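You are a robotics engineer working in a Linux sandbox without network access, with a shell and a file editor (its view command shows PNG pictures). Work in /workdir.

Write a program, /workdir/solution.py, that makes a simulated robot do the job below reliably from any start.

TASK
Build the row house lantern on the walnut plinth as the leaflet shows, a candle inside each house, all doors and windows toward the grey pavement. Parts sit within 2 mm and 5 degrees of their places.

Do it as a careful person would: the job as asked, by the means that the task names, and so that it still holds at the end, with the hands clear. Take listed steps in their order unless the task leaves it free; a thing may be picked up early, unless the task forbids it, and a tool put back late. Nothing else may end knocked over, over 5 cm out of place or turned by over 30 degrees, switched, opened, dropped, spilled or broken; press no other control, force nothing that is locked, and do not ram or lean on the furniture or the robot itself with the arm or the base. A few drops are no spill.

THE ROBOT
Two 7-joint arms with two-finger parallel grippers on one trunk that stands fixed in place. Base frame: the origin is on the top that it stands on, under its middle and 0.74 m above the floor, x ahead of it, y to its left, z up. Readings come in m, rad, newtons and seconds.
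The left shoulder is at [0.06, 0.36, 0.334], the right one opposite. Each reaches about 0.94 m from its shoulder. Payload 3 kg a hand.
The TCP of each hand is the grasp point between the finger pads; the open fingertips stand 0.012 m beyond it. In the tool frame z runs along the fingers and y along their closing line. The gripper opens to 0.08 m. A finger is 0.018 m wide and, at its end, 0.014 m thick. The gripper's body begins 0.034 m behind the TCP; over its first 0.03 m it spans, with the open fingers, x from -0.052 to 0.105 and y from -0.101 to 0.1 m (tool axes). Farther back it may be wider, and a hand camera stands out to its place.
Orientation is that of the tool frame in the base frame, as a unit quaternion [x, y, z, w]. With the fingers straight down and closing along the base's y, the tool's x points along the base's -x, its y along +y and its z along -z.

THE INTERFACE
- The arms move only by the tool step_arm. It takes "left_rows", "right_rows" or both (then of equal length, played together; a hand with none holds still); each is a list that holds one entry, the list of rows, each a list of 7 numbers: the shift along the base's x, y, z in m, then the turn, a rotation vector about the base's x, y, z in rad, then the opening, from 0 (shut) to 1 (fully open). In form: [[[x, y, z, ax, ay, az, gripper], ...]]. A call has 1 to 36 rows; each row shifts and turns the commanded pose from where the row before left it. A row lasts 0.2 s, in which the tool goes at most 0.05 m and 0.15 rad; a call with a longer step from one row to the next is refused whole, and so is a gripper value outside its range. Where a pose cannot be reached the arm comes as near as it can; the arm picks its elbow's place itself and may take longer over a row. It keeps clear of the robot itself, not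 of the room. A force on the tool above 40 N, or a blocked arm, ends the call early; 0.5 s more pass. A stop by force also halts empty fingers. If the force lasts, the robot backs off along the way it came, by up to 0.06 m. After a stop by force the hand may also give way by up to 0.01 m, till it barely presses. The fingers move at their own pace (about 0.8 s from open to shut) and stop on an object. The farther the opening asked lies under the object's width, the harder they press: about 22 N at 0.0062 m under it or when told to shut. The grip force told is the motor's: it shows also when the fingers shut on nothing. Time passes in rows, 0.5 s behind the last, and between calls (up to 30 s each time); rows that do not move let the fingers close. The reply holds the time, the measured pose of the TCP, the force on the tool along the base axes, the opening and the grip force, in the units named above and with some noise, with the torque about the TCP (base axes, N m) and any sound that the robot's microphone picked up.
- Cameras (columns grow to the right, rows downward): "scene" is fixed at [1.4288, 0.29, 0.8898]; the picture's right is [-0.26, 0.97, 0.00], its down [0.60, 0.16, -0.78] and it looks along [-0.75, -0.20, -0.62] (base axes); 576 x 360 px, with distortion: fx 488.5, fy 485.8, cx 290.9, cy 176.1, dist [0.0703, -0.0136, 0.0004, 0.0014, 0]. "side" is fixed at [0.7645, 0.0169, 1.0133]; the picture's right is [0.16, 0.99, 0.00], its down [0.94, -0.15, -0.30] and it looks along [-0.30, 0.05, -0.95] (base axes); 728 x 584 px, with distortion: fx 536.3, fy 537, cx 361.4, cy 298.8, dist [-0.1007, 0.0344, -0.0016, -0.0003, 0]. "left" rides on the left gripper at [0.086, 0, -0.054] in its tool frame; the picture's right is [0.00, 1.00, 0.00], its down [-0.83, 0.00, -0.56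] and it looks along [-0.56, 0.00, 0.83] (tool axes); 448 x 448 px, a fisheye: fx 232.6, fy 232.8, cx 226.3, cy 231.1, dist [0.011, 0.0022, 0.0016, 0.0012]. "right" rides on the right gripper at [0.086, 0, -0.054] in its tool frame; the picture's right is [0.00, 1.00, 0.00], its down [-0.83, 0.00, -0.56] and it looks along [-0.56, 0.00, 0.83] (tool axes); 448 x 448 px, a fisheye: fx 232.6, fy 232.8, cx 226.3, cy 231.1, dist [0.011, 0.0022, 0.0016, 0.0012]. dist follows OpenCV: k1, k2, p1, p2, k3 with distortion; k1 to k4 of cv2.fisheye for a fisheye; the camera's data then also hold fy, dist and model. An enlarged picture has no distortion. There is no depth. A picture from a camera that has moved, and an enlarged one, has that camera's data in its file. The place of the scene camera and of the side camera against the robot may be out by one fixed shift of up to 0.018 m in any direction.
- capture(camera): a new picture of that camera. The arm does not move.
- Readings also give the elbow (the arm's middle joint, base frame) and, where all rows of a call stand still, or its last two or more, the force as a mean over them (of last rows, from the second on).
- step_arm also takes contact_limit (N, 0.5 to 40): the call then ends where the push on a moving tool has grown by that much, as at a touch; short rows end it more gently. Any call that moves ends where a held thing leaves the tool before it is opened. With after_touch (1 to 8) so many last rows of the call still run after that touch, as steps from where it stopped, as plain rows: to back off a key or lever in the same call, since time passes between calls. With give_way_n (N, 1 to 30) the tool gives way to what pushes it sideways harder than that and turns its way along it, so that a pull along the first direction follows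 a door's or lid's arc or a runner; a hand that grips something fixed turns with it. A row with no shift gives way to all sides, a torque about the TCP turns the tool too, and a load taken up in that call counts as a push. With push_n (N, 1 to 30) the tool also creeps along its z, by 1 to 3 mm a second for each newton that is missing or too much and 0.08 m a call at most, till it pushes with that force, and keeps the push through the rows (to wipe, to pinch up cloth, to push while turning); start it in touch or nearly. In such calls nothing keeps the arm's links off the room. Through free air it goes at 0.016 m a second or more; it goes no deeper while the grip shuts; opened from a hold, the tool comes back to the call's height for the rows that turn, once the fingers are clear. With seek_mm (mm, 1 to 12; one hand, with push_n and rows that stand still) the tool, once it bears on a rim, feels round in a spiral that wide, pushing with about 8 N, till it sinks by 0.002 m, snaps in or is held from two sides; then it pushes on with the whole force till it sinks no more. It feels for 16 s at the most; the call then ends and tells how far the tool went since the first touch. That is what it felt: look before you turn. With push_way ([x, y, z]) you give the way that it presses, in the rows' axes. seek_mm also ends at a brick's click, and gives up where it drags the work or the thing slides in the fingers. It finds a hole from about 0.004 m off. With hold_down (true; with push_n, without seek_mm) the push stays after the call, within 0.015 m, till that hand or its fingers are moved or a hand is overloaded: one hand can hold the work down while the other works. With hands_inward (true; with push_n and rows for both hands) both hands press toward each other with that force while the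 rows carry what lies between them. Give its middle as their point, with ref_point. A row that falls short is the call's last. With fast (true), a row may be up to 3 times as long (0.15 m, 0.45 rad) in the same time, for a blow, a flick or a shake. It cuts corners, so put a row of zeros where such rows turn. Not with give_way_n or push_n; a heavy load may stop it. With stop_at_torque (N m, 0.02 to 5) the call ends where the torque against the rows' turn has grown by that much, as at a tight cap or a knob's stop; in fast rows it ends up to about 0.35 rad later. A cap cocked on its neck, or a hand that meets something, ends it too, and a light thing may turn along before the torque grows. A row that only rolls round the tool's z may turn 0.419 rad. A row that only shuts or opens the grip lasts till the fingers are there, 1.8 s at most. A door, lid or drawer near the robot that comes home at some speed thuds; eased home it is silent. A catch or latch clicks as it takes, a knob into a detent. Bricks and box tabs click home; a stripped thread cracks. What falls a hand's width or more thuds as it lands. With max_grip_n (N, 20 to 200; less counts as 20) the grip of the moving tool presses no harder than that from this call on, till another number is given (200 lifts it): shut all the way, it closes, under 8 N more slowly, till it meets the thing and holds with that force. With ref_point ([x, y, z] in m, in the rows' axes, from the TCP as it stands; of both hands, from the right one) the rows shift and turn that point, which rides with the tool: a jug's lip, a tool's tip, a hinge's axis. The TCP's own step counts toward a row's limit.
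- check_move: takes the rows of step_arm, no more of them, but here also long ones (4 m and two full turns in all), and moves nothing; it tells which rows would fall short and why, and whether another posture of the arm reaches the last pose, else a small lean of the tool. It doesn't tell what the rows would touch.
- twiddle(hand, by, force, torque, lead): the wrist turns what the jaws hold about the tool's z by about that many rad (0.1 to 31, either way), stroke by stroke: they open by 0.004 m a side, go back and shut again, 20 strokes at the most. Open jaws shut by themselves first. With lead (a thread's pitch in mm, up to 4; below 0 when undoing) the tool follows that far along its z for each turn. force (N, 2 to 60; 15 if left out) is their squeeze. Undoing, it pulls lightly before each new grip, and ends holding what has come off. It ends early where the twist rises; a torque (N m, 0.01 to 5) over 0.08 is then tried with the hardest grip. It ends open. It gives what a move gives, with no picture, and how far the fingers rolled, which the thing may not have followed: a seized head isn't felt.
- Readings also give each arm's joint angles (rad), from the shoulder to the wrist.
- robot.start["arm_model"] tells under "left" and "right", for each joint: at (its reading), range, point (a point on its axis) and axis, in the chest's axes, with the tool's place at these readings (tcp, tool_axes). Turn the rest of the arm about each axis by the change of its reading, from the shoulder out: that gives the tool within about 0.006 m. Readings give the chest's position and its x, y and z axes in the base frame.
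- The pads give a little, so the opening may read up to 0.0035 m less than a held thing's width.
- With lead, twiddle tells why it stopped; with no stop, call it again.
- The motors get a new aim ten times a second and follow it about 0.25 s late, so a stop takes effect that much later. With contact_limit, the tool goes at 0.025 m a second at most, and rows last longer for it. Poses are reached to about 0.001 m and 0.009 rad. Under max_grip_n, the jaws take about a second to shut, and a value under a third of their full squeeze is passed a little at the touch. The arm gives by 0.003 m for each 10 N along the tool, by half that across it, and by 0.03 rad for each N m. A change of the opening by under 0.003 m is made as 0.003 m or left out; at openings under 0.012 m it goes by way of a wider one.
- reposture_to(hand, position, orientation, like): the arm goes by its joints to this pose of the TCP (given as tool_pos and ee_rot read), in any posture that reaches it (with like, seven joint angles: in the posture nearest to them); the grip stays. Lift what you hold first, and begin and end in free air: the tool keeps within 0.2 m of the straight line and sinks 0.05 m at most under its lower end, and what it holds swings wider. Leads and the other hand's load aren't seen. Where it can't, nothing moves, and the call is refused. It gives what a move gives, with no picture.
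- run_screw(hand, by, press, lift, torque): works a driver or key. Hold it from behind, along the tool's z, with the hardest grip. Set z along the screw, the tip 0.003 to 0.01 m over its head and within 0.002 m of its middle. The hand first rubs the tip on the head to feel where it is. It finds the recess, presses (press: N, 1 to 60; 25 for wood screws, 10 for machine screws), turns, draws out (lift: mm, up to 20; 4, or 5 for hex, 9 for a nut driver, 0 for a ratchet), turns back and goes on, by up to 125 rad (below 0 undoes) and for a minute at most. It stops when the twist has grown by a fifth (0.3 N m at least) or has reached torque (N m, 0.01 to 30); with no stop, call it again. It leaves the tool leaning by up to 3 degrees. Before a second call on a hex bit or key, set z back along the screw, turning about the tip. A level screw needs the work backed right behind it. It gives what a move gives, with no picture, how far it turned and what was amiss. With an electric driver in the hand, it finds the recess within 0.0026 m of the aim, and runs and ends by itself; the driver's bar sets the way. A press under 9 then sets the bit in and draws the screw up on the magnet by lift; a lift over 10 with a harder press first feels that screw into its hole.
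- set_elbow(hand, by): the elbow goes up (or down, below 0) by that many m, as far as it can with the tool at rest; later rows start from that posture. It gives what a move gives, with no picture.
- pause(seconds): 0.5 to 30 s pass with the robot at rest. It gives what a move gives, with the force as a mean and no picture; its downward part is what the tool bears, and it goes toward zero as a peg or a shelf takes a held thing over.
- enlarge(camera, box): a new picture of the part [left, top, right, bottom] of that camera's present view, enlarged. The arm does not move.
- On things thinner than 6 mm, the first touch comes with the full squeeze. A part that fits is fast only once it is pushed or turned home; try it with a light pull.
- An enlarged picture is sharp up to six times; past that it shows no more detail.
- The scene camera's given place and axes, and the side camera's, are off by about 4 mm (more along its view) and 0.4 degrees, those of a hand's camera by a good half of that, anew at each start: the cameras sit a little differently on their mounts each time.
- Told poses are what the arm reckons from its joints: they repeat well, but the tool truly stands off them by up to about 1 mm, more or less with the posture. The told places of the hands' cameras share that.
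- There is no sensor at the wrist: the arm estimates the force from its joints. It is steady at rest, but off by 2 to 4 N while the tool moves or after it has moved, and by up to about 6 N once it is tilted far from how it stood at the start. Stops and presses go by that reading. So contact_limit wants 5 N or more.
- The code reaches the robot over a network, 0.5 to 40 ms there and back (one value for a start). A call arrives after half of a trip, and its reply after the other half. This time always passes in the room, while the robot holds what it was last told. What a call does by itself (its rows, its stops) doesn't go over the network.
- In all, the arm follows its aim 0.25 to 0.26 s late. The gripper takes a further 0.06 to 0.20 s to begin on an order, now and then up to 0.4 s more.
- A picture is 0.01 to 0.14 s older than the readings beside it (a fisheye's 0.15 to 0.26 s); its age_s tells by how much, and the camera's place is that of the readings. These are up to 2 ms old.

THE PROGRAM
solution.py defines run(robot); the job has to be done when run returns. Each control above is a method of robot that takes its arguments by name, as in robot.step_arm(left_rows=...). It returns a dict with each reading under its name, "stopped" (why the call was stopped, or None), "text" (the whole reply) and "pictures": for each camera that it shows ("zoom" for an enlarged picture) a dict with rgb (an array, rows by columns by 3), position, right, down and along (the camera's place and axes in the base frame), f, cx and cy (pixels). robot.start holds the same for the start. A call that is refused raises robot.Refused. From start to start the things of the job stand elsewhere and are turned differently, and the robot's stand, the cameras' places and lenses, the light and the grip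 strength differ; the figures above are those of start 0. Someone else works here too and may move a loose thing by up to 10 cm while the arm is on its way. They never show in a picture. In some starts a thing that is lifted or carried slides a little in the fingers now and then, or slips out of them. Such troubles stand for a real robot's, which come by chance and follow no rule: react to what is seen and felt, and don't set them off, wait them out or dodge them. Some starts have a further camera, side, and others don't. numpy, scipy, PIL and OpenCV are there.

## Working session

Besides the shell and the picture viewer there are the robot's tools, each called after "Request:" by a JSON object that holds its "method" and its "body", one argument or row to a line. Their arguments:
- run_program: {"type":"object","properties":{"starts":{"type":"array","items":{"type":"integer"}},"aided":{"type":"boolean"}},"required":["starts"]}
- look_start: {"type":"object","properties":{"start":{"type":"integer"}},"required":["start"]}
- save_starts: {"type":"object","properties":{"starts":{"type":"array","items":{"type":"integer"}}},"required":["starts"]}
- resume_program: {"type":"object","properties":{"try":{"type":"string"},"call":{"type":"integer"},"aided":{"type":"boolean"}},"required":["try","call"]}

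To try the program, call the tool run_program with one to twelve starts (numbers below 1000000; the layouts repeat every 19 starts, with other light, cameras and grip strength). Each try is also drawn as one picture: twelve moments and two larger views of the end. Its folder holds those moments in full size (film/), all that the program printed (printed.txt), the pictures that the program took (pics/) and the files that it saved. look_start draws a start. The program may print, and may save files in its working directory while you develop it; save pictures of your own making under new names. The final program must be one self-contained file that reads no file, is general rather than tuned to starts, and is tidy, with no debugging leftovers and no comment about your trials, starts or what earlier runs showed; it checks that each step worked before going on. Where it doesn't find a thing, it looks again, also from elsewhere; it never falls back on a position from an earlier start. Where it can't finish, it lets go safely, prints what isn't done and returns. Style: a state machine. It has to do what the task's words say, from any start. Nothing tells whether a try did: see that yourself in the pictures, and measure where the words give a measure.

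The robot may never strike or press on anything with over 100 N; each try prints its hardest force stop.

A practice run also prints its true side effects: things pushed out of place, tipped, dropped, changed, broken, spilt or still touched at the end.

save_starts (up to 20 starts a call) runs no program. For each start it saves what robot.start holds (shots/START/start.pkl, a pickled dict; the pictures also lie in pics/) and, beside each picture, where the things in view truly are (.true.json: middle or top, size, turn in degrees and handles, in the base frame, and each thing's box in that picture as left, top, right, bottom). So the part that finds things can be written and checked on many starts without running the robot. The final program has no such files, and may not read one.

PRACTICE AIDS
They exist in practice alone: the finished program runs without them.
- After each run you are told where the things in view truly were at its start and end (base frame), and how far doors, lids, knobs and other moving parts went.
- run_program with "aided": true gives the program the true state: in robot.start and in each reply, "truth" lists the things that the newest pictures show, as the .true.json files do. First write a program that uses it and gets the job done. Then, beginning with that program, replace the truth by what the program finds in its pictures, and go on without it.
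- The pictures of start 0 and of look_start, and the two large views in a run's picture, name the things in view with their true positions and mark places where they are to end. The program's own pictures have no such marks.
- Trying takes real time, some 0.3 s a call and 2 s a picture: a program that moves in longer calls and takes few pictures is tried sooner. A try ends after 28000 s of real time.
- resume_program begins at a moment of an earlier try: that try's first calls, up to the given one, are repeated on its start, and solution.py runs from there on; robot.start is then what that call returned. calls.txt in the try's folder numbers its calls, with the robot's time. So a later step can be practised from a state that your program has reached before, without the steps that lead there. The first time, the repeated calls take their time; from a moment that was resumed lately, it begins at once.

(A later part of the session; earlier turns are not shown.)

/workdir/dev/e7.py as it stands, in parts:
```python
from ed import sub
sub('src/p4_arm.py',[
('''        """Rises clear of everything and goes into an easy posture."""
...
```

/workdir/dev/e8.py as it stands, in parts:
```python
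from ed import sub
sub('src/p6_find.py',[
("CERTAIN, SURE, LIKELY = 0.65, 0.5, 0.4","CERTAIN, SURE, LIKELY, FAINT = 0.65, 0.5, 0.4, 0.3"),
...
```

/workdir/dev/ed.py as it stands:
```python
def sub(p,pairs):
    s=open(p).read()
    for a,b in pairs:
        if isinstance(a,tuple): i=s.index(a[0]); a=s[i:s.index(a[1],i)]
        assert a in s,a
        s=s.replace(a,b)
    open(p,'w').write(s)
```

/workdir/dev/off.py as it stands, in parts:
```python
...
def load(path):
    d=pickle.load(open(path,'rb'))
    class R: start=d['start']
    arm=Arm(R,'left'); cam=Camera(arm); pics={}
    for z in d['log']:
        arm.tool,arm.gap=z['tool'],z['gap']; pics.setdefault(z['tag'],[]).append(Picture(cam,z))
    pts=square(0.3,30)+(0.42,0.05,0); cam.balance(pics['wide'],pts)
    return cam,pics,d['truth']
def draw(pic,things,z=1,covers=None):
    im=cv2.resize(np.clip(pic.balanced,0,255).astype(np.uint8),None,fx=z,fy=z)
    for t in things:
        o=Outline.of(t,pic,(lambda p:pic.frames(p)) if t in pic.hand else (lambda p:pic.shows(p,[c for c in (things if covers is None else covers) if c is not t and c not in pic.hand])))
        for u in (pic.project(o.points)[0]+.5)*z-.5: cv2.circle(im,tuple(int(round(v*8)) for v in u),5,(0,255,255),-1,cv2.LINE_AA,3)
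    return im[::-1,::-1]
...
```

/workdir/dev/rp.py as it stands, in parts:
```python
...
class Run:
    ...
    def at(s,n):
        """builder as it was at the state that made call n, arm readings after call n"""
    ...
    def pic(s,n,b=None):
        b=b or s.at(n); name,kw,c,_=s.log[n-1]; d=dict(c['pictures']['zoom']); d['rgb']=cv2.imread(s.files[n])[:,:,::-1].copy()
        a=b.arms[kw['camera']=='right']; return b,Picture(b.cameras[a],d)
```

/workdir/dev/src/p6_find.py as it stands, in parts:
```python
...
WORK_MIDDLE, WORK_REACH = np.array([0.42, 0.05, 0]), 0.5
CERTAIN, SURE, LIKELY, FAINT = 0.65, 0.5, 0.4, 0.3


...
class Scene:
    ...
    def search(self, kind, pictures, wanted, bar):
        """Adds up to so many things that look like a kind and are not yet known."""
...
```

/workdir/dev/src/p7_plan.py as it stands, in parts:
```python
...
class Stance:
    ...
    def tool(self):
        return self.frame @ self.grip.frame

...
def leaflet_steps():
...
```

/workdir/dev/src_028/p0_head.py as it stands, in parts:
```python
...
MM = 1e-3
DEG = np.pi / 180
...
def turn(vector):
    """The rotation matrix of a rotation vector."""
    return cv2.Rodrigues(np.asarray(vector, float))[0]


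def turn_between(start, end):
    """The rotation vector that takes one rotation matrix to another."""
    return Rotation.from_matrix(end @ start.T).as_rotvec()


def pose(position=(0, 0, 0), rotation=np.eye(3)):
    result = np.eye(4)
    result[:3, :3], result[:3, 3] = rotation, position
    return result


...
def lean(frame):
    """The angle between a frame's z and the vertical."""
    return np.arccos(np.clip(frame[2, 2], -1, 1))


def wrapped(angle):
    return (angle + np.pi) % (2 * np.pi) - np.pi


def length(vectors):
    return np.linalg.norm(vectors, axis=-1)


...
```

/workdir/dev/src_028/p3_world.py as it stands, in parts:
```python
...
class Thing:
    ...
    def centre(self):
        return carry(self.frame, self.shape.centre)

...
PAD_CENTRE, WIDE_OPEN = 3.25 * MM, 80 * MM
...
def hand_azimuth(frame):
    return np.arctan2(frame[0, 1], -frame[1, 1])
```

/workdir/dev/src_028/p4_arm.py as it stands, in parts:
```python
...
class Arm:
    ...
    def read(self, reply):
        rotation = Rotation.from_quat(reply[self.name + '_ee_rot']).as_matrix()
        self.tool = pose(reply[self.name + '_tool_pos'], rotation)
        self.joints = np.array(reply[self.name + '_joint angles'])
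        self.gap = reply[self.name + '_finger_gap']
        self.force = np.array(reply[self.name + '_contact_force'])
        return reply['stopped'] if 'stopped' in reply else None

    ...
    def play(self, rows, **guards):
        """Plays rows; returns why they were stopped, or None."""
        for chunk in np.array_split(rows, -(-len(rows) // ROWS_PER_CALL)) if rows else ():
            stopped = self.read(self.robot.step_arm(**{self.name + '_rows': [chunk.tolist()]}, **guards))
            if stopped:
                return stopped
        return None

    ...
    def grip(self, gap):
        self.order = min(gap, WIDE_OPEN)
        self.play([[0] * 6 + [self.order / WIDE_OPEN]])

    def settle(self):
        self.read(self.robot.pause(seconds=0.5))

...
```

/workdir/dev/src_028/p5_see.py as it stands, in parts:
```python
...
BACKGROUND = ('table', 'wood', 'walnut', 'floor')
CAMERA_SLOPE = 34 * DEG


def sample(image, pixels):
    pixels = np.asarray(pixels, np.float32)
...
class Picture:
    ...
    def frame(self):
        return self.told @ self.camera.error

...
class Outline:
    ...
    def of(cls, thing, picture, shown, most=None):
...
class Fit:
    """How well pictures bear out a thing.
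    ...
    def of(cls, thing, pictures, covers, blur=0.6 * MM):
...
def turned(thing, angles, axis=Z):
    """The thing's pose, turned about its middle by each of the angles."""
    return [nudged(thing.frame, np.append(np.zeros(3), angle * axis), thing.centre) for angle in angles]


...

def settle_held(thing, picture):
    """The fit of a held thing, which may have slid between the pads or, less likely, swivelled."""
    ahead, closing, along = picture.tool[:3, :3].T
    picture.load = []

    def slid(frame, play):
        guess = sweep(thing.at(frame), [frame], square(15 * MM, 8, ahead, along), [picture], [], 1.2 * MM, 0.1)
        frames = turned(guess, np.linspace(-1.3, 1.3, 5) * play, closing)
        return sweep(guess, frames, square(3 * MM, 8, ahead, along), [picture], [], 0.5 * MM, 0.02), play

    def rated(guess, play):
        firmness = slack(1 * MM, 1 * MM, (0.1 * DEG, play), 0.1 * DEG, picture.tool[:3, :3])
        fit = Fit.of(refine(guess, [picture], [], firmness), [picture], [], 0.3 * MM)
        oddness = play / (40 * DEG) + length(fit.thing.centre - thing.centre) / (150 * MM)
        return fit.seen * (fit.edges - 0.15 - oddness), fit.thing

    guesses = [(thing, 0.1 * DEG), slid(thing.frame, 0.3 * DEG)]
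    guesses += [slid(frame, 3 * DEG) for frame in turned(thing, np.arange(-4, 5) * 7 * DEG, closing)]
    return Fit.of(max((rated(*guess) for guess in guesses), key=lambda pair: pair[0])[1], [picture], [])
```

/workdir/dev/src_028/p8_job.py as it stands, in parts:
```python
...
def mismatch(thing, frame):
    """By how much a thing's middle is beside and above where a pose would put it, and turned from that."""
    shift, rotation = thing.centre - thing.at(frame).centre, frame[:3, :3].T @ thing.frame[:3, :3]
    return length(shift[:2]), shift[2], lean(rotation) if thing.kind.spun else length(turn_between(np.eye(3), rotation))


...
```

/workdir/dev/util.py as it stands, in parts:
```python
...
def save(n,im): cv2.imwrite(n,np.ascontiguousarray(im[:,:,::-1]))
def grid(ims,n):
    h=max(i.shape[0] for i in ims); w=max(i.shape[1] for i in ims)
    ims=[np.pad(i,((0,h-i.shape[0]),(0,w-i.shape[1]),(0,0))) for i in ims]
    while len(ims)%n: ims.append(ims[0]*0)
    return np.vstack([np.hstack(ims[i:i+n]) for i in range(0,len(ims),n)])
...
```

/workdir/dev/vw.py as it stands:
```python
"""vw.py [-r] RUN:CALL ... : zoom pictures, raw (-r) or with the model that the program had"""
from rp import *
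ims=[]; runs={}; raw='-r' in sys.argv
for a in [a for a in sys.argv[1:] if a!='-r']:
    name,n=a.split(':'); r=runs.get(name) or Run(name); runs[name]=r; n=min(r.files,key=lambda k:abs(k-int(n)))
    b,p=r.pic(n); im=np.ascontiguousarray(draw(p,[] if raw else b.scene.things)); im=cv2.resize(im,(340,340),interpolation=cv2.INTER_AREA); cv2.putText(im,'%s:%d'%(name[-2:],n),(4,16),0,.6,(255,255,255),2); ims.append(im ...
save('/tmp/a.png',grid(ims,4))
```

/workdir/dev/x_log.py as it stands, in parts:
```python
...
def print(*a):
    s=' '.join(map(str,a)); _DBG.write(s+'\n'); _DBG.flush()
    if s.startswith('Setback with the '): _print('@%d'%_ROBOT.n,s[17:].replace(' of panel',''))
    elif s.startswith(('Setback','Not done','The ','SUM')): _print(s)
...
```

View /tmp/a.png

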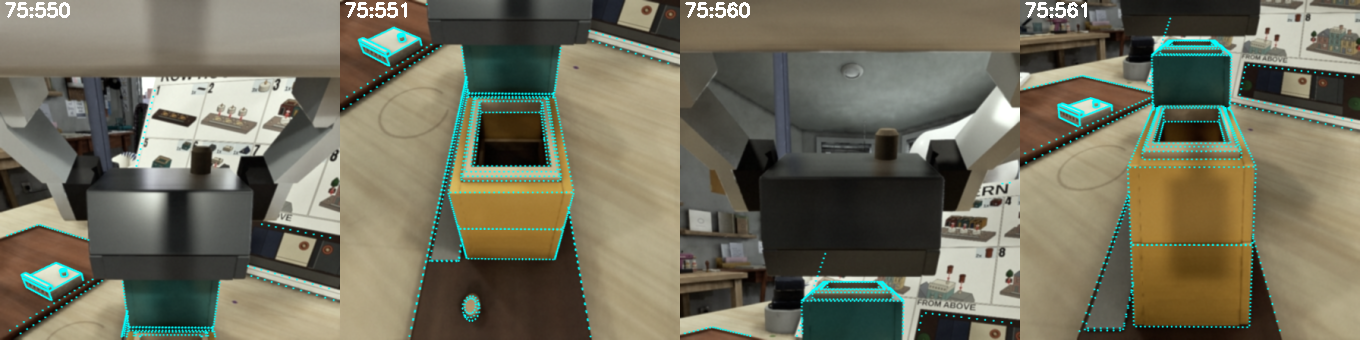

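```bash
cd /workdir/dev; cat off.py | head -60; cat > t_h3.py <<'E'
from rp import *
ims=[]
for a in sys.argv[1:]:
    name,n=a.split(':'); r=Run(name); b,p=r.pic(int(n)); held=b.arm.load.at(b.arm.tool@b.arm.load.frame); p.load=[]
    fit=settle_held(held,p); f0=Fit.of(held,[p],[])
    print(a,'prior e%.2f s%.0f'%(f0.edges,f0.seen*1e3),'fit e%.2f s%.0f'%(fit.edges,fit.seen*1e3),'turn',mismatch(fit.thing,held.frame)[2]/DEG, [t for t in b.truth if t['name'].startswith(held.kind.name)][0]['centre'],held.centre.round(4),fit.thing.centre.round(4))
    for t in ([],[held],[fit.thing]): ims.append(cv2.resize(np.ascontiguousarray(draw(p,t)),(450,450),interpolation=cv2.INTER_AREA))
save('/tmp/a.png',grid(ims,3))
E
python3 t_h3.py 029_start75:550
```

```text
"""offline: rebuild Picture objects from a log.pkl"""
from util import *
import sys,time
_loadsample=None
for f in sorted(glob.glob('/workdir/dev/src/p[0-7]*.py')): exec(compile(open(f).read(),f,'exec'))
KINDS={'walnut plinth':PLINTH,'battery candle':CANDLE,'chimney pot':CHIMNEY,'gable roof piece':GABLE,'flat roof piece':FLAT,'mansard roof piece':MANSARD,'model tree':TREE}
for c in COLOURS: KINDS[c+' ground floor piece']=GROUND[c]; KINDS[c+' upper floor piece']=UPPER[c]
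def from_truth(t):
    k=KINDS[t['name']]; c=np.array(t['centre']); yaw=t['yaw']*DEG
    z=0.005 if c[2]-k.shape.half[2]>0.0025 else 0
    return Thing(k.shape,pose((c[0],c[1],z),turn(Z*yaw)),k)
def load(path):
    d=pickle.load(open(path,'rb'))
    class R: start=d['start']
    arm=Arm(R,'left'); cam=Camera(arm); pics={}
    for z in d['log']:
        arm.tool,arm.gap=z['tool'],z['gap']; pics.setdefault(z['tag'],[]).append(Picture(cam,z))
    pts=square(0.3,30)+(0.42,0.05,0); cam.balance(pics['wide'],pts)
    return cam,pics,d['truth']
def draw(pic,things,z=1,covers=None):
    im=cv2.resize(np.clip(pic.balanced,0,255).astype(np.uint8),None,fx=z,fy=z)
    for t in things:
        o=Outline.of(t,pic,(lambda p:pic.frames(p)) if t in pic.hand else (lambda p:pic.shows(p,[c for c in (things if covers is None else covers) if c is not t and c not in pic.hand])))
        for u in (pic.project(o.points)[0]+.5)*z-.5: cv2.circle(im,tuple(int(round(v*8)) for v in u),5,(0,255,255),-1,cv2.LINE_AA,3)
    return im[::-1,::-1]
LOGS=sorted(glob.glob('/workdir/runs/00[89]*/log.pkl'))
029_start75:550 prior e0.39 s270 fit e0.71 s351 turn 28.19380214426598 [0.461, 0.012, 0.173] [0.4629 0.0114 0.1722] [0.4576 0.0125 0.1671]
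```

View /tmp/a.png

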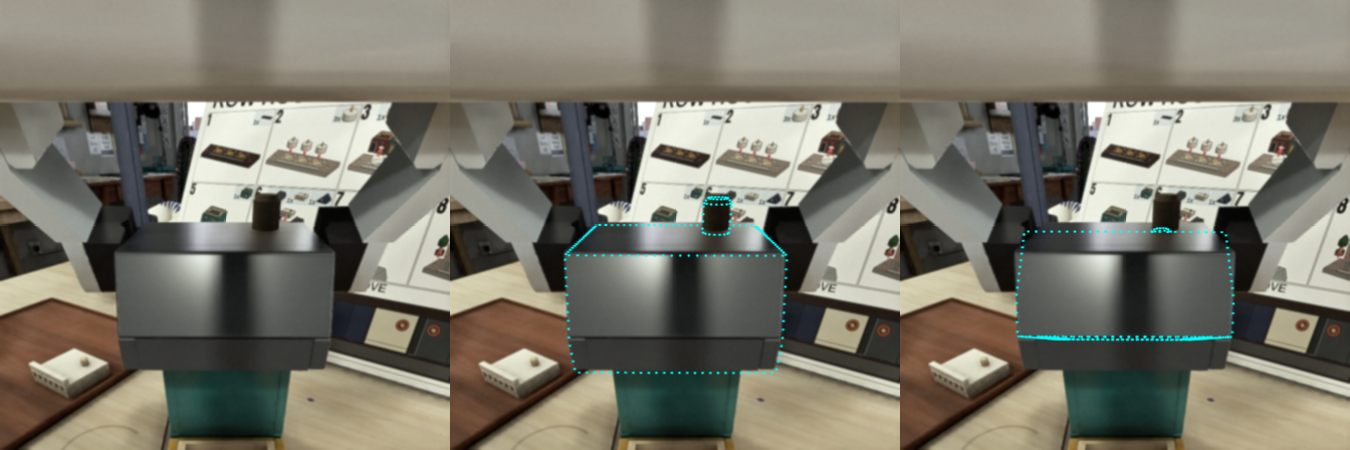

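```bash
cd /workdir/dev; cat t_held2.py; cat > t_h4.py <<'E'
from rp import *
import inspect
src=open('/workdir/dev/src/p5_see.py').read(); src=src[src.index('def settle_held'):]
src=src.replace("        return fit.seen * (","        ALL.append((fit,oddness,play))\n        return fit.seen * ("); ALL=[]; exec(src)
name,n=sys.argv[1].split(':'); r=Run(name); b,p=r.pic(int(n)); held=b.arm.load.at(b.arm.tool@b.arm.load.frame); settle_held(held,p); ims=[]
for f,o,pl in ALL:
    print('play %.1f e%.2f s%.0f p%.2f odd%.2f score%.0f turn%.1f'%(pl/DEG,f.edges,f.seen*1e3,f.paint,o,f.seen*1e3*(f.edges-.15-o),mismatch(f.thing,held.frame)[2]/DEG),((f.thing.centre-held.centre)@p.tool[:3,:3]*1e3).round(1))
for i in map(int,sys.argv[2:]):
    im=np.ascontiguousarray(draw(p,[ALL[i][0].thing],3)); h=len(im); ims.append(cv2.resize(im[int(h*.38):int(h*.9),int(h*.2):int(h*.8)],None,fx=.8,fy=.8,interpolation=cv2.INTER_AREA))
if ims: save('/tmp/a.png',np.hstack(ims))
E
python3 t_h4.py 029_start75:550 0 1
```

```text
from rp import *
import re
for name in sys.argv[1:]:
    r=Run(name); out=[]; k=0
    for l in open(r.dir+'/debug.txt'):
        m=re.search(r'held@(\d+) e([\d.]+) .*moved \[(.*)\] turn ([\d.]+)',l)
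        if m:
            b,p=r.pic(int(m[1])); held=p.load[0]; f=settle_held(held,p); k+=1
            d=(f.thing.frame-held.frame)[:3,3]@p.tool[:3,:3]*1e3; old=np.array(m[3].split(),float); tu=mismatch(f.thing,held.frame)[2]/DEG
            if length(d-old)>.4 or abs(tu-float(m[4]))>.5 or tu>1.5: out.append('%s %s e%s>%.2f %s>%s t%s>%.1f'%(m[1],held.kind.name[:8],m[2],f.edges,old,d.round(1),m[4],tu))
    print(name,k,'\n   '.join(['']+out),flush=True)
play 0.1 e0.58 s265 p0.96 odd0.01 score111 turn0.1 [-0.4  0.3 -0.6]
play 0.3 e0.60 s265 p0.96 odd0.01 score116 turn0.4 [-0.5  0.3 -0.5]
play 3.0 e0.29 s292 p0.85 odd0.17 score-10 turn31.0 [-13.3  -0.1  -5.8]
play 3.0 e0.28 s287 p0.86 odd0.20 score-20 turn21.4 [-18.5  -0.2   1.6]
play 3.0 e0.26 s277 p0.92 odd0.11 score2 turn9.1 [ 0.3  0.2 -4.6]
play 3.0 e0.53 s266 p0.96 odd0.08 score78 turn1.4 [-0.6  0.3 -0.7]
play 3.0 e0.60 s265 p0.96 odd0.08 score97 turn0.7 [-0.6  0.3 -0.5]
play 3.0 e0.46 s258 p0.96 odd0.10 score53 turn12.5 [0.5 0.1 4.4]
play 3.0 e0.46 s258 p0.96 odd0.10 score53 turn12.5 [0.6 0.1 4.4]
play 3.0 e0.35 s186 p0.96 odd0.11 score17 turn16.7 [1.8 0.2 5.4]
play 3.0 e0.63 s351 p0.98 odd0.12 score123 turn28.2 [-3.4  0.2  6.7]
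```

View /tmp/a.png

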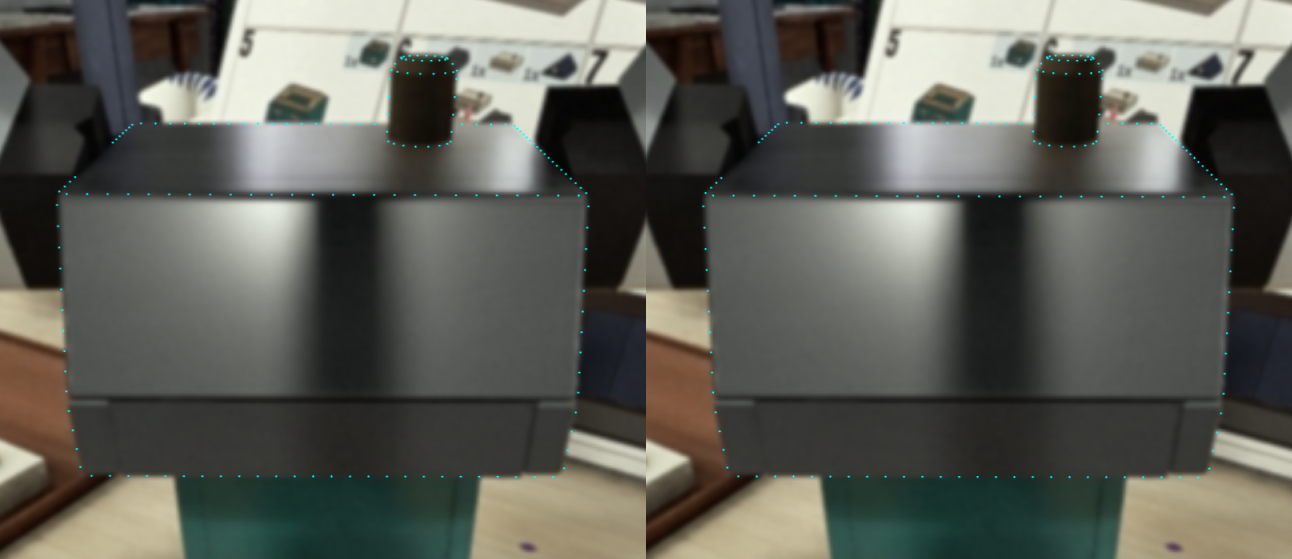

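```bash
cd /workdir/runs; cat 02[2-9]*/debug.txt | grep -c "held@"; grep -H "held@" 02[2-9]*/debug.txt | awk '{for(i=1;i<=NF;i++) if($i=="turn" && $(i+1)>2.0) print}' | cut -c1-130; echo; grep -H "held@" 02[2-9]*/debug.txt | python3 -c "
import sys,re,numpy as np
for l in sys.stdin:
    m=re.search(r'moved \[(.*)\]',l); v=np.array(m[1].split(),float)
    if np.linalg.norm(v)>2.5: print(l.strip()[:110])" | wc -l
```

```text
903
022_start22/debug.txt:    held@652 e0.88 p0.92 s292 moved [1.2 0.4 0.3] turn 2.7 err 1.4 -1.0 y0.2
023_start32/debug.txt:    held@640 e0.75 p0.86 s274 moved [3.2 0.5 9.9] turn 3.2 err 1.3 -1.8 y-0.1
024_start40/debug.txt:    held@688 e0.91 p0.92 s279 moved [0.  0.6 0.5] turn 2.9 err 1.3 -0.7 y-0.3
024_start45/debug.txt:    held@572 e0.57 p0.91 s320 moved [ 9.3 -0.3  1.1] turn 28.7 err 6.0 -3.0 y-5.6
024_start45/debug.txt:    held@590 e0.71 p0.96 s319 moved [ 1.3 -0.4 -6.1] turn 3.3 err -1.4 2.8 y-1.7
024_start45/debug.txt:    held@1250 e0.66 p0.90 s615 moved [12.7  0.2 -8.9] turn 18.6 err -6.6 4.2 y3.0
024_start45/debug.txt:    held@1785 e0.72 p0.84 s89 moved [-14.5  -0.5  -4.3] turn 18.2 
024_start49/debug.txt:    held@1241 e0.78 p0.77 s218 moved [ 0.8  0.1 -1.4] turn 3.2 
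024_start53/debug.txt:    held@1430 e0.48 p0.01 s455 moved [ -6.8  -0.  -13.6] turn 27.6 err 1.8 -7.1 y172.7
025_start39/debug.txt:    held@443 e0.69 p0.95 s513 moved [4.  0.  5.8] turn 3.1 err -0.6 -2.5 y0.0
025_start44/debug.txt:    held@666 e0.73 p0.87 s701 moved [-1.6  0.4 -1.5] turn 5.6 err -1.3 1.1 y0.8
025_start51/debug.txt:    held@992 e0.77 p0.28 s365 moved [ 1.4 -0.2 -2.9] turn 5.1 err -1.5 -0.5 y0.6
026_start59/debug.txt:    held@575 e0.88 p0.93 s279 moved [ 0.1 -0.6  0.7] turn 3.6 err 2.1 0.5 y-0.2
026_start64/debug.txt:    held@513 e0.85 p0.94 s281 moved [ 1.2 -0.7  1.6] turn 3.1 err 1.8 0.2 y0.4
027_start71/debug.txt:    held@687 e0.80 p0.95 s292 moved [ 1.2 -0.5  0.3] turn 3.0 err 2.8 -0.2 y0.3
029_start75/debug.txt:    held@508 e0.86 p0.94 s292 moved [0.5 0.4 1.1] turn 3.5 err 1.3 -1.5 y-0.1
029_start75/debug.txt:    held@550 e0.71 p0.98 s351 moved [3.9 0.2 1.7] turn 28.2 err 4.9 -1.7 y0.2

34
```

```bash
cd /workdir/dev; python3 - <<'E'
from ed import sub
sub('src/p5_see.py',[("""    guesses = [(thing, 0.1 * DEG), slid(thing.frame, 0.3 * DEG)]
    guesses += [slid(frame, 3 * DEG) for frame in turned(thing, np.arange(-4, 5) * 7 * DEG, closing)]
    return Fit.of(max((rated(*guess) for guess in guesses), key=lambda pair: pair[0])[1], [picture], [])""",
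"""    readings = [rated(thing, 0.1 * DEG), rated(*slid(thing.frame, 0.3 * DEG))]
    for swivels in ((0,), (-28, -21, -14, -7, 7, 14, 21, 28)):
        readings += [rated(*slid(frame, 3 * DEG)) for frame in turned(thing, np.array(swivels) * DEG, closing)]
        fit = Fit.of(max(readings, key=lambda pair: pair[0])[1], [picture], [])
        if fit.edges > CERTAIN:
            break
    return fit"""),
("""        oddness = play / (40 * DEG) + length(fit.thing.centre - thing.centre) / (150 * MM)
""","""        swivel = length(turn_between(thing.frame[:3, :3], fit.thing.frame[:3, :3]))
        oddness = play / (40 * DEG) + swivel / (400 * DEG) + length(fit.thing.centre - thing.centre) / (150 * MM)
"""),
("CAMERA_SLOPE = 34 * DEG\n","CAMERA_SLOPE = 34 * DEG\n# The share of a thing's edges that a picture must bear out for each degree of belief.\nCERTAIN, SURE, LIKELY, FAINT = 0.65, 0.5, 0.4, 0.3\n")])
sub('src/p6_find.py',[("CERTAIN, SURE, LIKELY, FAINT = 0.65, 0.5, 0.4, 0.3\n","")])
E
python3 t_h3.py 029_start75:550 024_start45:572 024_start45:1250 024_start45:1785 024_start53:1430; python3 -c "
import cv2; im=cv2.imread('/tmp/a.png'); import numpy as np
rows=[im[i*450:(i+1)*450] for i in range(5)]
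cv2.imwrite('/tmp/a.png',np.vstack([np.hstack([cv2.resize(r[:,k*450:(k+1)*450],(300,300),interpolation=cv2.INTER_AREA) for r in rows]) for k in (1,2)]))"
```

```text
029_start75:550 prior e0.39 s270 fit e0.69 s265 turn 0.4365905144215379 [0.461, 0.012, 0.173] [0.4629 0.0114 0.1722] [0.4626 0.0112 0.1729]
024_start45:572 prior e-0.02 s688 fit e0.53 s505 turn 14.548375776040162 [0.408, -0.022, 0.146] [ 0.4059 -0.0207  0.1383] [ 0.4073 -0.0218  0.145 ]
024_start45:1250 prior e-0.01 s752 fit e0.66 s615 turn 18.60229492915449 [0.445, -0.045, 0.079] [ 0.502  -0.0754  0.1742] [ 0.4982 -0.0731  0.1841]Traceback (most recent call last):
  File "/workdir/dev/t_h3.py", line 6, in <module>
    print(a,'prior e%.2f s%.0f'%(f0.edges,f0.seen*1e3),'fit e%.2f s%.0f'%(fit.edges,fit.seen*1e3),'turn',mismatch(fit.thing,held.frame)[2]/DEG, [t for t in b.truth if t['name'].startswith(held.kind.name)][0]['centre'],held.centre.round(4),fit.thing.centre.round(4))
                                                                                                                                                ~~~~~~~~~~~~~~~~~~~~~~~~~~~~~~~~~~~~~~~~~~~~~~~~~~~~~~~~~~~~^^^
IndexError: list index out of range
Traceback (most recent call last):
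  File "<string>", line 4, in <module>
    cv2.imwrite('/tmp/a.png',np.vstack([np.hstack([cv2.resize(r[:,k*450:(k+1)*450],(300,300),interpolation=cv2.INTER_AREA) for r in rows]) for k in (1,2)]))
                                                   ~~~~~~~~~~^^^^^^^^^^^^^^^^^^^^^^^^^^^^^^^^^^^^^^^^^^^^^^^^^^^^^^^^^^^^^
cv2.error: OpenCV(4.12.0) /io/opencv/modules/imgproc/src/resize.cpp:4208: error: (-215:Assertion failed) !ssize.empty() in function 'resize'
```

View /tmp/a.png

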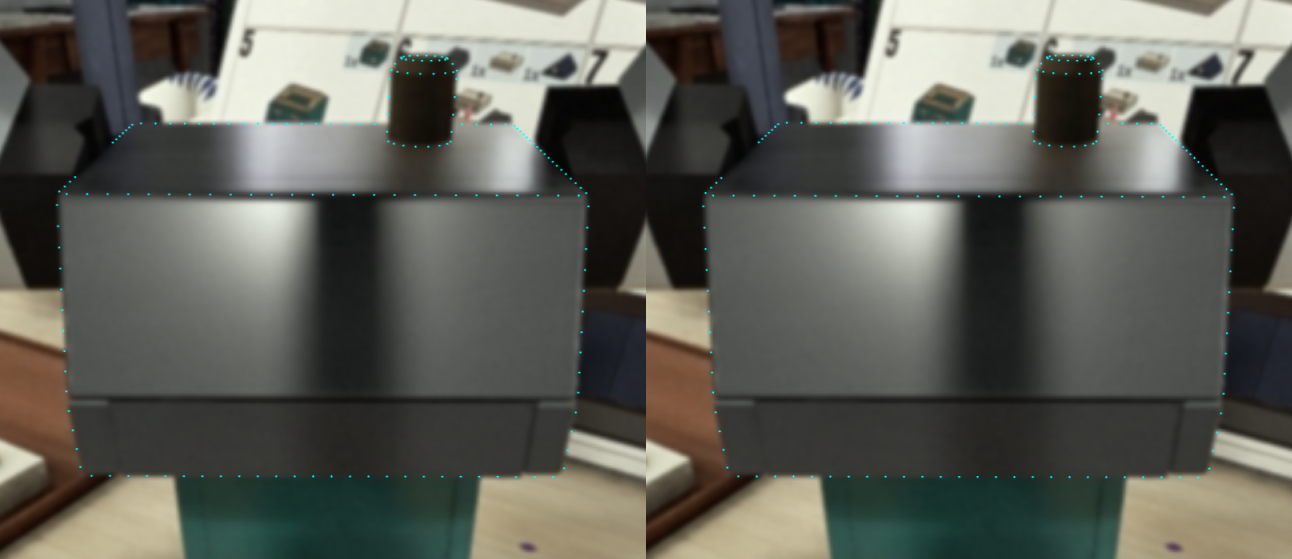

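```bash
cd /workdir/dev; sed -i "s/ \[t for t in b.truth if t\['name'\].startswith(held.kind.name)\]\[0\]\['centre'\],//; s/(450,450)/(340,340)/; s/for t in (\[\],\[held\],\[fit.thing\])/for t in ([fit.thing],)/; s/grid(ims,3)/grid(ims,4)/" t_h3.py; python3 t_h3.py 024_start45:572 024_start45:1250 024_start45:1785 024_start53:1430
```

```text
024_start45:572 prior e-0.02 s688 fit e0.53 s505 turn 14.548375776040162 [ 0.4059 -0.0207  0.1383] [ 0.4073 -0.0218  0.145 ]
024_start45:1250 prior e-0.01 s752 fit e0.66 s615 turn 18.60229492915449 [ 0.502  -0.0754  0.1742] [ 0.4982 -0.0731  0.1841]
024_start45:1785 prior e0.41 s164 fit e0.84 s165 turn 0.17715707949342246 [0.2877 0.0595 0.1075] [0.2899 0.059  0.1072]
024_start53:1430 prior e0.20 s750 fit e0.28 s727 turn 0.27618612046320096 [ 0.4326 -0.0662  0.1741] [ 0.4338 -0.0712  0.182 ]
```

View /tmp/a.png

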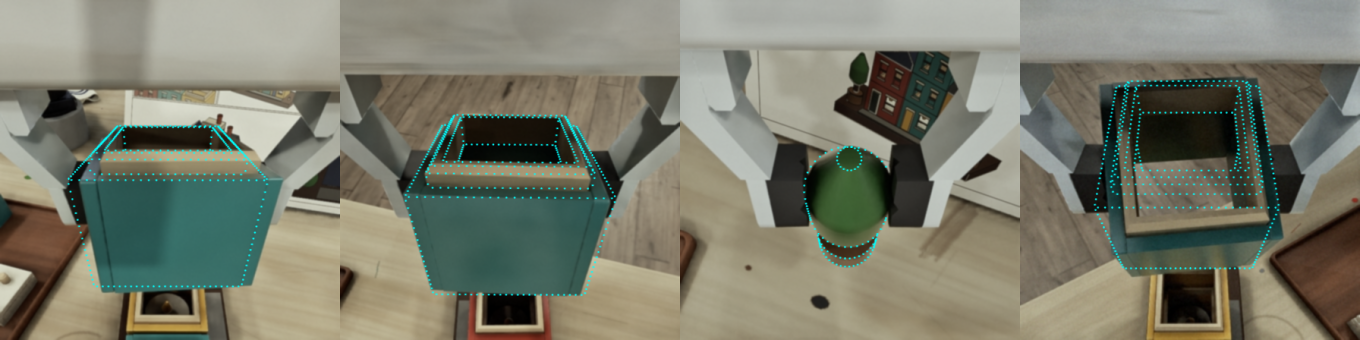

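```bash
cd /workdir/runs; grep -H "passed its limit" 0*/debug.txt | cut -c1-70; grep -n "^113\b\|^ *113[ :.]" 029_start91/calls.txt | cut -c1-400; cd ../dev;  python3 - <<'E'
from rp import *
r=Run('029_start91')
print(r.log[112][2]['text'][:1500])
for i in range(98,105):
    n,kw,c,_=r.log[i]
    rows=kw.get('left_rows')
    print(i+1,n,len(rows[0]) if rows else '',(np.sum(rows[0],0)[:3]*1e3).round(2) if rows else '',c.get('left_tool_pos'),c.get('left_contact_force'),c.get('left_finger_gap'),c.get('stopped'))
E
```

```text
027_start72/debug.txt:    stopped@911: in row 1 (left hand): the force
027_start72/debug.txt:    stopped@934: in row 1 (left hand): the force
029_start91/debug.txt:    stopped@113: in row 1 (left hand): the force
113:113 156.8 s step_arm
time: 156.8
left_tool_pos: [0.4049, 0.0517, 0.0399]
left_ee_rot: [0.951, -0.31, -0.001, 0.002]
left_contact_force: [0.6, -1.6, 0.5]
left_mean force: [-0.13, -0.89, 4.49]
left_torque: [0.13, 0.08, 0.01]
left_finger_gap: 0.0466
left_grasp_force: 0.1
left_joint angles: [0.449, 0.398, 0.225, 2.485, -0.309, 0.279, -2.817]
left_elbow: [0.229, 0.2581, 0.594]
right_tool_pos: [-0.1605, -0.9653, 0.3947]
right_ee_rot: [0.818, 0.575, -0.002, -0.001]
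right_contact_force: [0.3, -0.3, 1.5]
right_mean force: [0.54, -0.37, 1.42]
right_torque: [-0.1, 0.11, 0.06]
right_finger_gap: 0.08
right_grasp_force: 0.1
right_joint angles: [-1.866, 0.267, -0.063, 1.555, 0.014, 1.316, -0.012]
right_elbow: [0.0081, -0.5151, 0.617]
left joints allow a turn about the tool's z of: [1.396, -5.934]
chest position: [-0.0001, 0.0, 0.334]
chest axes: [[1.0, 0.0, 0.0], [0.0, 1.0, 0.0], [0.0, 0.0, 1.0]]
stops so far: 1, the hardest at 40 N
stopped in row 1 (left hand): the force on the tool passed its limit at 40 N (the readings are from after the stop); the commanded pose is now the measured one
99 check_move 11 [ 37.   -27.66 -60.31] None None None None
100 step_arm 7 [ 37.   -27.67   8.08] [0.4049, 0.0514, 0.1078] [0.5, 1.3, -0.4] 0.0325 None
101 step_arm 8 [ -0.3    0.14 -56.91] [0.4047, 0.0518, 0.0502] [0.7, -2.9, -0.8] 0.0325 None
102 step_arm 8 [ -0.1   -0.26 -10.31] [0.4048, 0.051, 0.0405] [2.0, -0.4, 0.7] 0.0325 None
103 step_arm 1 [-0.12  0.32  0.  ] [0.4048, 0.051, 0.0406] [2.0, -0.4, 0.7] 0.0325 None
104 step_arm 1 [-0.12  0.32  0.  ] [0.4043, 0.0521, 0.0408] [1.7, -1.3, 0.2] 0.0325 None
105 step_arm 1 [ 0.18 -0.34  0.  ] [0.4041, 0.0519, 0.0407] [1.7, -1.4, 0.2] 0.0325 None
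```

```bash
cd /workdir/runs; awk '/== the tree/{f=1} f{print}' 029_start74/debug.txt | cut -c1-200 | head -32; cd ../dev; python3 vw.py 029_start74:694 029_start74:695
```

```text
choose>INSPECT n674 t744 real849 cpu0 == the tree of panel 8
    examine@678 tree 1 e0.69 p0.89 s206 lean 0 
plan>APPROACH n680 t751 real899 cpu28 left final=True az24 tilt20 gap38 at [-0.011  0.     0.044]
    refit@684 tree e0.92 p0.95 s156 moved [-1.3  0.5 -0.5] 
    feel 0.2 force [-3.3  1.6 -1. ]
grasp>TRANSPORT n689 t789 real907 cpu0 gap 24.3
    held@694 e0.77 p0.88 s174 moved [-0.6  0.5 -0.5] turn 0.0 
    build@695 True err 0.4 -0.8 y0.3
    refit@695 plinth e0.95 p0.59 s554 moved [-0.1  0.1 -0. ] err 0.3 -0.7 y0.3
Setback with the tree of panel 8: there is no way down
Setback with the tree of panel 8: there is no way to carry it
    held@701 e0.79 p0.74 s178 moved [-0.  -0.6  0.4] turn 0.0 
    stopped@705: in row 10 (left hand): the force on the tool changed by as much as was asked; the 
    feel 5.2 force [0.8 0.1 2.6]
Setback with the tree of panel 8: a part is set aside
survey>TAKE_STOCK n739 t841 real972 cpu1 21 things
take_stock>MEASURE n739 t841 real973 cpu0 21 things
    gauge@756 4 views cam [-0.6  2.6 -0.3] [ 0.36  0.06 -0.05] plinth e0.84 err 2.1 0.3 y0.5
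    6(0.6 -0.9 z0.7 y-0.1 e63) 10(1.1 -1.1 z0.6 y-0.3 e76) 11(0.4 -0.6 z0.7 y0.2 e81) 12(0.0 -0.7 z0.8 y-0.5 e68) 13(0.5 -0.4 z1.0 y0.0 e62) 14(-0.2 -0.5 z1.1 y0.0 e70)
choose>INSPECT n756 t863 real995 cpu0 == the tree of panel 8
    examine@760 tree 1 e0.69 p0.88 s211 lean 0 
plan>APPROACH n762 t871 real1005 cpu3 left final=True az-24 tilt-30 gap38 at [0.021 0.    0.04 ]
    refit@766 tree e0.73 p0.71 s225 moved [ 1.2 -0.4 -0.7] 
    feel 0.5 force [-1.6 -2.5  0.6]
grasp>TRANSPORT n771 t883 real1012 cpu0 gap 24.3
    held@776 e0.62 p0.30 s223 moved [-1.   0.2  1.8] turn 0.0 
    build@777 True err 1.5 0.3 y0.2
    refit@777 plinth e0.78 p0.26 s579 moved [-0.4  0.2 -0.5] err 1.2 0.5 y0.2
    feel 0.3 force [-0.8 -1.   0.9]
    trim [ 0.1 -0.1  0.2]
    build@794 True err 1.3 -0.2 y0.3
choose>INSPECT n794 t908 real1050 cpu0 == the tree of panel 8
```

View /tmp/a.png

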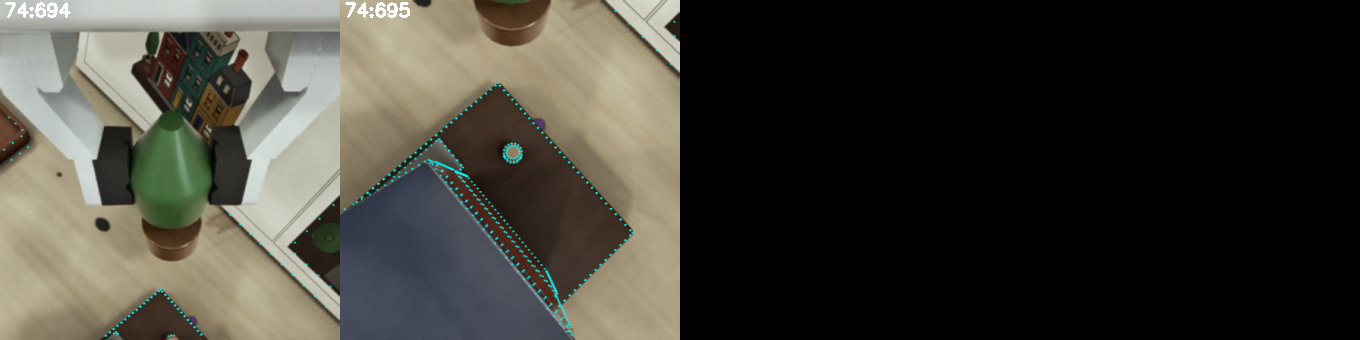

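```bash
cd /workdir/dev; python3 - <<'E'
from ed import sub
sub('src/p4_arm.py',[("""        self.order = min(gap, WIDE_OPEN)
        self.play([[0] * 6 + [self.order / WIDE_OPEN]])
""","""        self.order = min(gap, WIDE_OPEN)
        for _ in range(2):
            if not self.play([[0] * 6 + [self.order / WIDE_OPEN]]):
                break
""")])
E
cat > t_tree.py <<'E'
from rp import *
import os
for d in sorted(glob.glob('/workdir/runs/02[3-9]*/calls.pkl')):
    r=Run(d.split('/')[-2]); S=r.snaps; rows=[]
    for s,nx in zip(S,S[1:]):
        if s['state']=='seat' and s['step'] is not None and s['step']>=13 and s['load']:
            calls=[(kw,c) for n,kw,c,_ in r.log[s['n']:nx['n']] if n=='step_arm' and 'contact_limit' in kw]
            if not calls or not nx['load']: continue
            c=calls[-1][1]; T=pose(c['left_tool_pos'],Rotation.from_quat(c['left_ee_rot']).as_matrix()); P=[f for k,p,f in nx['things'] if p]
            if not P: continue
            part=T@nx['load'][1]; goal=P[0]@leaflet_steps()[s['step']].place; e=(part-goal)[:3,3]*1e3
            if length(e[:2])<10: rows.append((s['step'],s['n'],nx['state'],T,part,e,c))
    for i,(st,n,nxt,T,part,e,c) in enumerate(rows):
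        if nxt!='release':
            ok=[x for x in rows[i+1:] if x[0]==st and x[2]=='release'][:1]; az=hand_azimuth(T); R=turn(az*Z)
            s='%s st%d @%d tilt%3.0f h%4.1f f%s'%(r.dir[-9:],st,n,np.arcsin(T[2,0])/DEG,e[2],(np.array(c['left_contact_force'])@R).round(0))
            if ok: o=ok[0]; s+=' then daz%4.0f tilt%3.0f dtool %s dpart %s lean %.1f %.1f'%(wrapped(hand_azimuth(o[3])-az)/DEG,np.arcsin(o[3][2,0])/DEG,((o[3]-T)[:3,3]@R*1e3)[:2].round(1),((o[4]-part)[:3,3]@R*1e3)[:2].round(1),lean(part)/DEG,lean(o[4])/DEG)
            print(s)
E
python3 t_tree.py
```

```text
4_start43 st15 @1216 tilt-30 h 9.1 f[ 0. -1.  4.] then daz  -0 tilt-30 dtool [-2.7  0.5] dpart [-2.9  0.5] lean 0.2 0.2
4_start45 st16 @1784 tilt 48 h75.8 f[-2. -2.  4.] then daz -12 tilt 47 dtool [-4.5 -0. ] dpart [-2.2 -1.3] lean 0.1 0.5
4_start49 st15 @1220 tilt -0 h 7.4 f[ 4.  1. -1.] then daz   0 tilt  4 dtool [-2.  -0.2] dpart [-0.6 -0. ] lean 0.3 0.1
4_start49 st15 @1230 tilt -0 h 6.7 f[ 1.  1. -1.] then daz   1 tilt  4 dtool [-4.1 -0.7] dpart [-0.6 -0.9] lean 0.3 0.1
5_start51 st16 @1246 tilt 20 h 8.8 f[-1.  1. -2.] then daz   0 tilt 19 dtool [ 1.2 -1.1] dpart [ 1.  -1.1] lean 0.1 0.4
6_start65 st16 @895 tilt 30 h 7.6 f[-2. -0. -2.] then daz  -0 tilt 30 dtool [0.8 0.2] dpart [ 1.1 -0.1] lean 0.1 0.3
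6_start67 st16 @831 tilt-30 h 8.3 f[-2.  1.  1.] then daz -24 tilt-30 dtool [-2.6 -1.1] dpart [-1.  -0.1] lean 0.2 0.0
7_start73 st16 @1079 tilt-30 h 7.6 f[ 1.  3. -2.] then daz  12 tilt-30 dtool [-1.7  1.6] dpart [0.7 1.2] lean 0.1 0.4
_start110 st15 @824 tilt-30 h 9.4 f[-0.  1.  3.] then daz  -0 tilt-30 dtool [-2.4 -0.3] dpart [-2.4  0.2] lean 0.4 0.3
_start110 st15 @834 tilt-30 h 9.3 f[-1.  0.  2.] then daz -12 tilt-30 dtool [-2.3 -1. ] dpart [-2.4 -0.6] lean 0.2 0.3
9_start75 st16 @931 tilt-30 h 9.0 f[-1. -2.  1.] then daz  12 tilt-30 dtool [-0.9  0.1] dpart [-0.8 -0.4] lean 0.1 0.2
```

```bash
cd /workdir/dev; python3 - <<'E'
from rp import *
for name,ns in (('024_start43',(1216,)),('028_start110',(824,834)),('026_start67',(831,)),('029_start75',(931,))):
    r=Run(name); S=r.snaps
    for k,(s,nx) in enumerate(zip(S,S[1:])):
        if s['state']=='seat' and (s['n'] in ns or any(0<s['n']-n<14 for n in ns)):
            P=[f for _,p,f in nx['things'] if p][0]; P0=[f for _,p,f in s['things'] if p][0]; goal=P@leaflet_steps()[s['step']].place; out=[]
            for n,kw,c,_ in r.log[s['n']:nx['n']]:
                if n=='step_arm':
                    T=pose(c['left_tool_pos'],Rotation.from_quat(c['left_ee_rot']).as_matrix()); R=turn(hand_azimuth(T)*Z); out.append(str((((T@nx['load'][1])-goal)[:3,3]@R*1e3).round(1)))
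            print(name,s['n'],nx['state'],'peg moved',((goal-P0@leaflet_steps()[s['step']].place)[:3,3]@R*1e3).round(1),'load moved',((T@nx['load'][1]-T@s['load'][1])[:3,3]@R*1e3).round(1),' '.join(out))
E
grep -A2 "held@82[4-6]\|held@83[4-6]\|held@84[4-6]" ../runs/028_start110/debug.txt | cut -c1-120
```

```text
024_start43 1216 transport peg moved [ 0.3 -0.5  0.3] load moved [-0.  -0.5 -0.2] [  0.3   0.5 130.4] [-0.1  0.2 11.1] [ 1.2 -0.3  9.1]
024_start43 1229 release peg moved [-1.7 -0.2 -0.3] load moved [-0.5 -0.2  0.4] [  1.3   0.  130.8] [-0.7  0.7 11.4] [0.  0.4 1. ]
028_start110 824 transport peg moved [ 0.8 -0.2 -0.4] load moved [0.5 0.5 0.6] [ -0.5   1.2 129.4] [-0.4 -1.2 11.5] [ 0.6 -0.6  9.4]
028_start110 834 transport peg moved [-0.   0.4 -0.2] load moved [ 0.4 -0.2 -0.1] [  0.1   0.2 129.2] [ 0.9 -0.3 11.7] [0.5 0.2 9.3]
028_start110 844 release peg moved [-1.3 -0.5  0.1] load moved [-0.1  0.2  0.3] [ -0.8  -0.2 129.5] [ 0.4 -0.4 11.5] [-0.5 -0.3  0.6]
026_start67 831 transport peg moved [ 0.1  0.1 -1.1] load moved [-2.2  0.1 -4.7] [ -0.3   0.  130.2] [-0.2 -0.  10.3] [ 0.  -0.   8.3]
026_start67 841 release peg moved [-1.  -0.8 -0.3] load moved [ 1.3 -0.1  0.7] [  0.3  -0.8 129.3] [-0.9 -0.8 11.7] [0.1 0.3 0.4]
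029_start75 931 transport peg moved [ 0.5 -0.5 -1. ] load moved [0.6 0.1 1.1] [ -0.2   0.4 128.4] [ 0.6  0.6 10.3] [0.4 0.4 9. ]
029_start75 941 release peg moved [-0.5  0.1 -0.5] load moved [ 0.2 -0.   0.1] [  0.1   0.2 128.6] [ 0.4  0.9 11.5] [0.1 0.  0.8]
    held@825 e0.55 p0.46 s237 moved [ 0.2 -0.5 -0.8] turn 0.1 
    build@826 True err -0.4 1.1 y-0.4
    refit@826 plinth e0.76 p0.45 s556 moved [-0.   0.  -0.1] err -0.5 1.1 y-0.4
--
    held@835 e0.60 p0.42 s223 moved [ 0.4  0.2 -0.1] turn 0.0 
    build@836 True err -0.9 0.9 y-0.5
    refit@836 plinth e0.79 p0.47 s793 moved [ 0.1  0.2 -0. ] err -0.9 1.1 y-0.4
--
    held@845 e0.57 p0.48 s236 moved [-0.2 -0.2 -0.2] turn 0.0 
    build@846 True err -0.3 -0.2 y-0.4
    refit@846 plinth e0.79 p0.48 s554 moved [-0.  -0.   0.1] err -0.3 -0.3 y-0.4
```

```bash
cd /workdir/dev; cat > lint.py <<'E'
import ast,re,glob,collections
src='\n\n\n'.join(open(p).read().strip('\n') for p in sorted(glob.glob('src/p*.py')))+'\n'; tree=ast.parse(src)
uses=collections.Counter(); defs=[]
for n in ast.walk(tree):
    if isinstance(n,ast.Name): (uses.update([n.id]) if isinstance(n.ctx,ast.Load) else defs.append(n.id))
    elif isinstance(n,ast.Attribute): (uses.update([n.attr]) if isinstance(n.ctx,ast.Load) else defs.append(n.attr))
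    elif isinstance(n,(ast.FunctionDef,ast.ClassDef)): defs.append(n.name)
    elif isinstance(n,ast.alias): defs.append(n.asname or n.name)
print('unused',sorted({d for d in defs if not uses[d] and not d.startswith('_')}))
for f in ast.walk(tree):
    if isinstance(f,ast.FunctionDef):
        loads={n.id for n in ast.walk(f) if isinstance(n,ast.Name) and isinstance(n.ctx,ast.Load)}
        st={n.id for n in ast.walk(f) if isinstance(n,ast.Name) and isinstance(n.ctx,ast.Store)}|{a.arg for a in f.args.args}
        if st-loads-{'_','self'}: print('local',f.name,st-loads-{'_','self'})
L=src.split('\n'); print(len(L),'lines; over 120:',sum(len(l)>120 for l in L),'max',max(map(len,L)))
for p in sorted(glob.glob('src/p*.py')):
    for i,l in enumerate(open(p),1):
        if len(l)>121: print(p[4:6],i,l.rstrip())
E
python3 lint.py
```

```text
unused ['approach', 'calibrate', 'choose', 'finish', 'force', 'grasp', 'inspect', 'measure', 'plan', 'put_back', 'recover', 'release', 'seat', 'survey', 'take_stock', 'transport', 'verify']
2159 lines; over 120: 17 max 130
p2 110     return Shape([sheet, panel], 10 * MM, [block((-213, 213), (-1, 40), (0, 308)), block((-213, 213), (0, 130), (0, 120))])
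p4 149         balls = [(shoulder + 0.095 * side * axes[1] - 0.035 * Z, 0.04), (shoulder + 0.45 * (pivots[2] - shoulder), 0.055),
p4 179                 if self.links_clear(postures[:len(up)], things, 0) and self.links_clear(postures[len(up):], things, link_room):
p4 260             high = self.base + np.clip(length((self.tool[:3, 3] - self.base)[:2]), 0.45, 0.6) * level(first) + SAFE_HEIGHT * Z
p5 155         return self.enlarge(unit(local[:2]) * np.arctan2(length(local[:2]), local[2]), np.arctan2(radius, length(local)))
p5 350             outline = Outline.of(part, picture, lambda points: picture.shows(points, covers + parts[:k] + parts[k + 1:]))
p6 72         grid = square(count * step, count) + WORK_MIDDLE + (4 * MM + kind.shape.half[2] * (0.5 if kind is LEAFLET else 1.2)) * Z
p6 100         return fit if fit.edges < 0.6 * LIKELY else best([fit] + [settled(rival, 5 * MM) for rival in rivals(fit.thing)])
p6 163         room = np.min([thing.distance(grid + 15 * MM * Z, 0.12) for thing in self.others(part) if thing.kind is not TRAY], 0)
p7 163             if tilt < most_lean and roll < 0.5 and (HAND_CORNERS @ tool[2, :3]).min() > -tool[2, 3] and self.arm.reaches(tool):
p8 138         return max(0, sum(step.kind in look_alikes(kind) for step in self.steps) - len(self.scene.all(*look_alikes(kind))))
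p8 207                 for spot in self.scene.free_spots(part, self.plinth.centre) for lie in lies for angle in range(0, 360, 45)]
p8 275             if self.go_to([camera.viewpoint(plinth.centre, bearing + (azimuth + more) * DEG, slope * DEG, distance + back)
p8 297         scene.recheck([thing for thing in scene.things if thing.kind.pads and thing not in self.placed.values()], self.tiles)
p8 329         parts = [thing for thing in parts if thing.kind is step.kind] or [thing for thing in parts if thing not in self.inspected]
p8 480                 crooked = Fit.of(settle_freely(settle(part, [picture], covers, 15 * MM), [picture], covers), [picture], covers)
p8 505             fits[part] = best(Fit.of(reading, pictures, self.scene.others(part), 1 * MM) for reading in (found, reverse))
```

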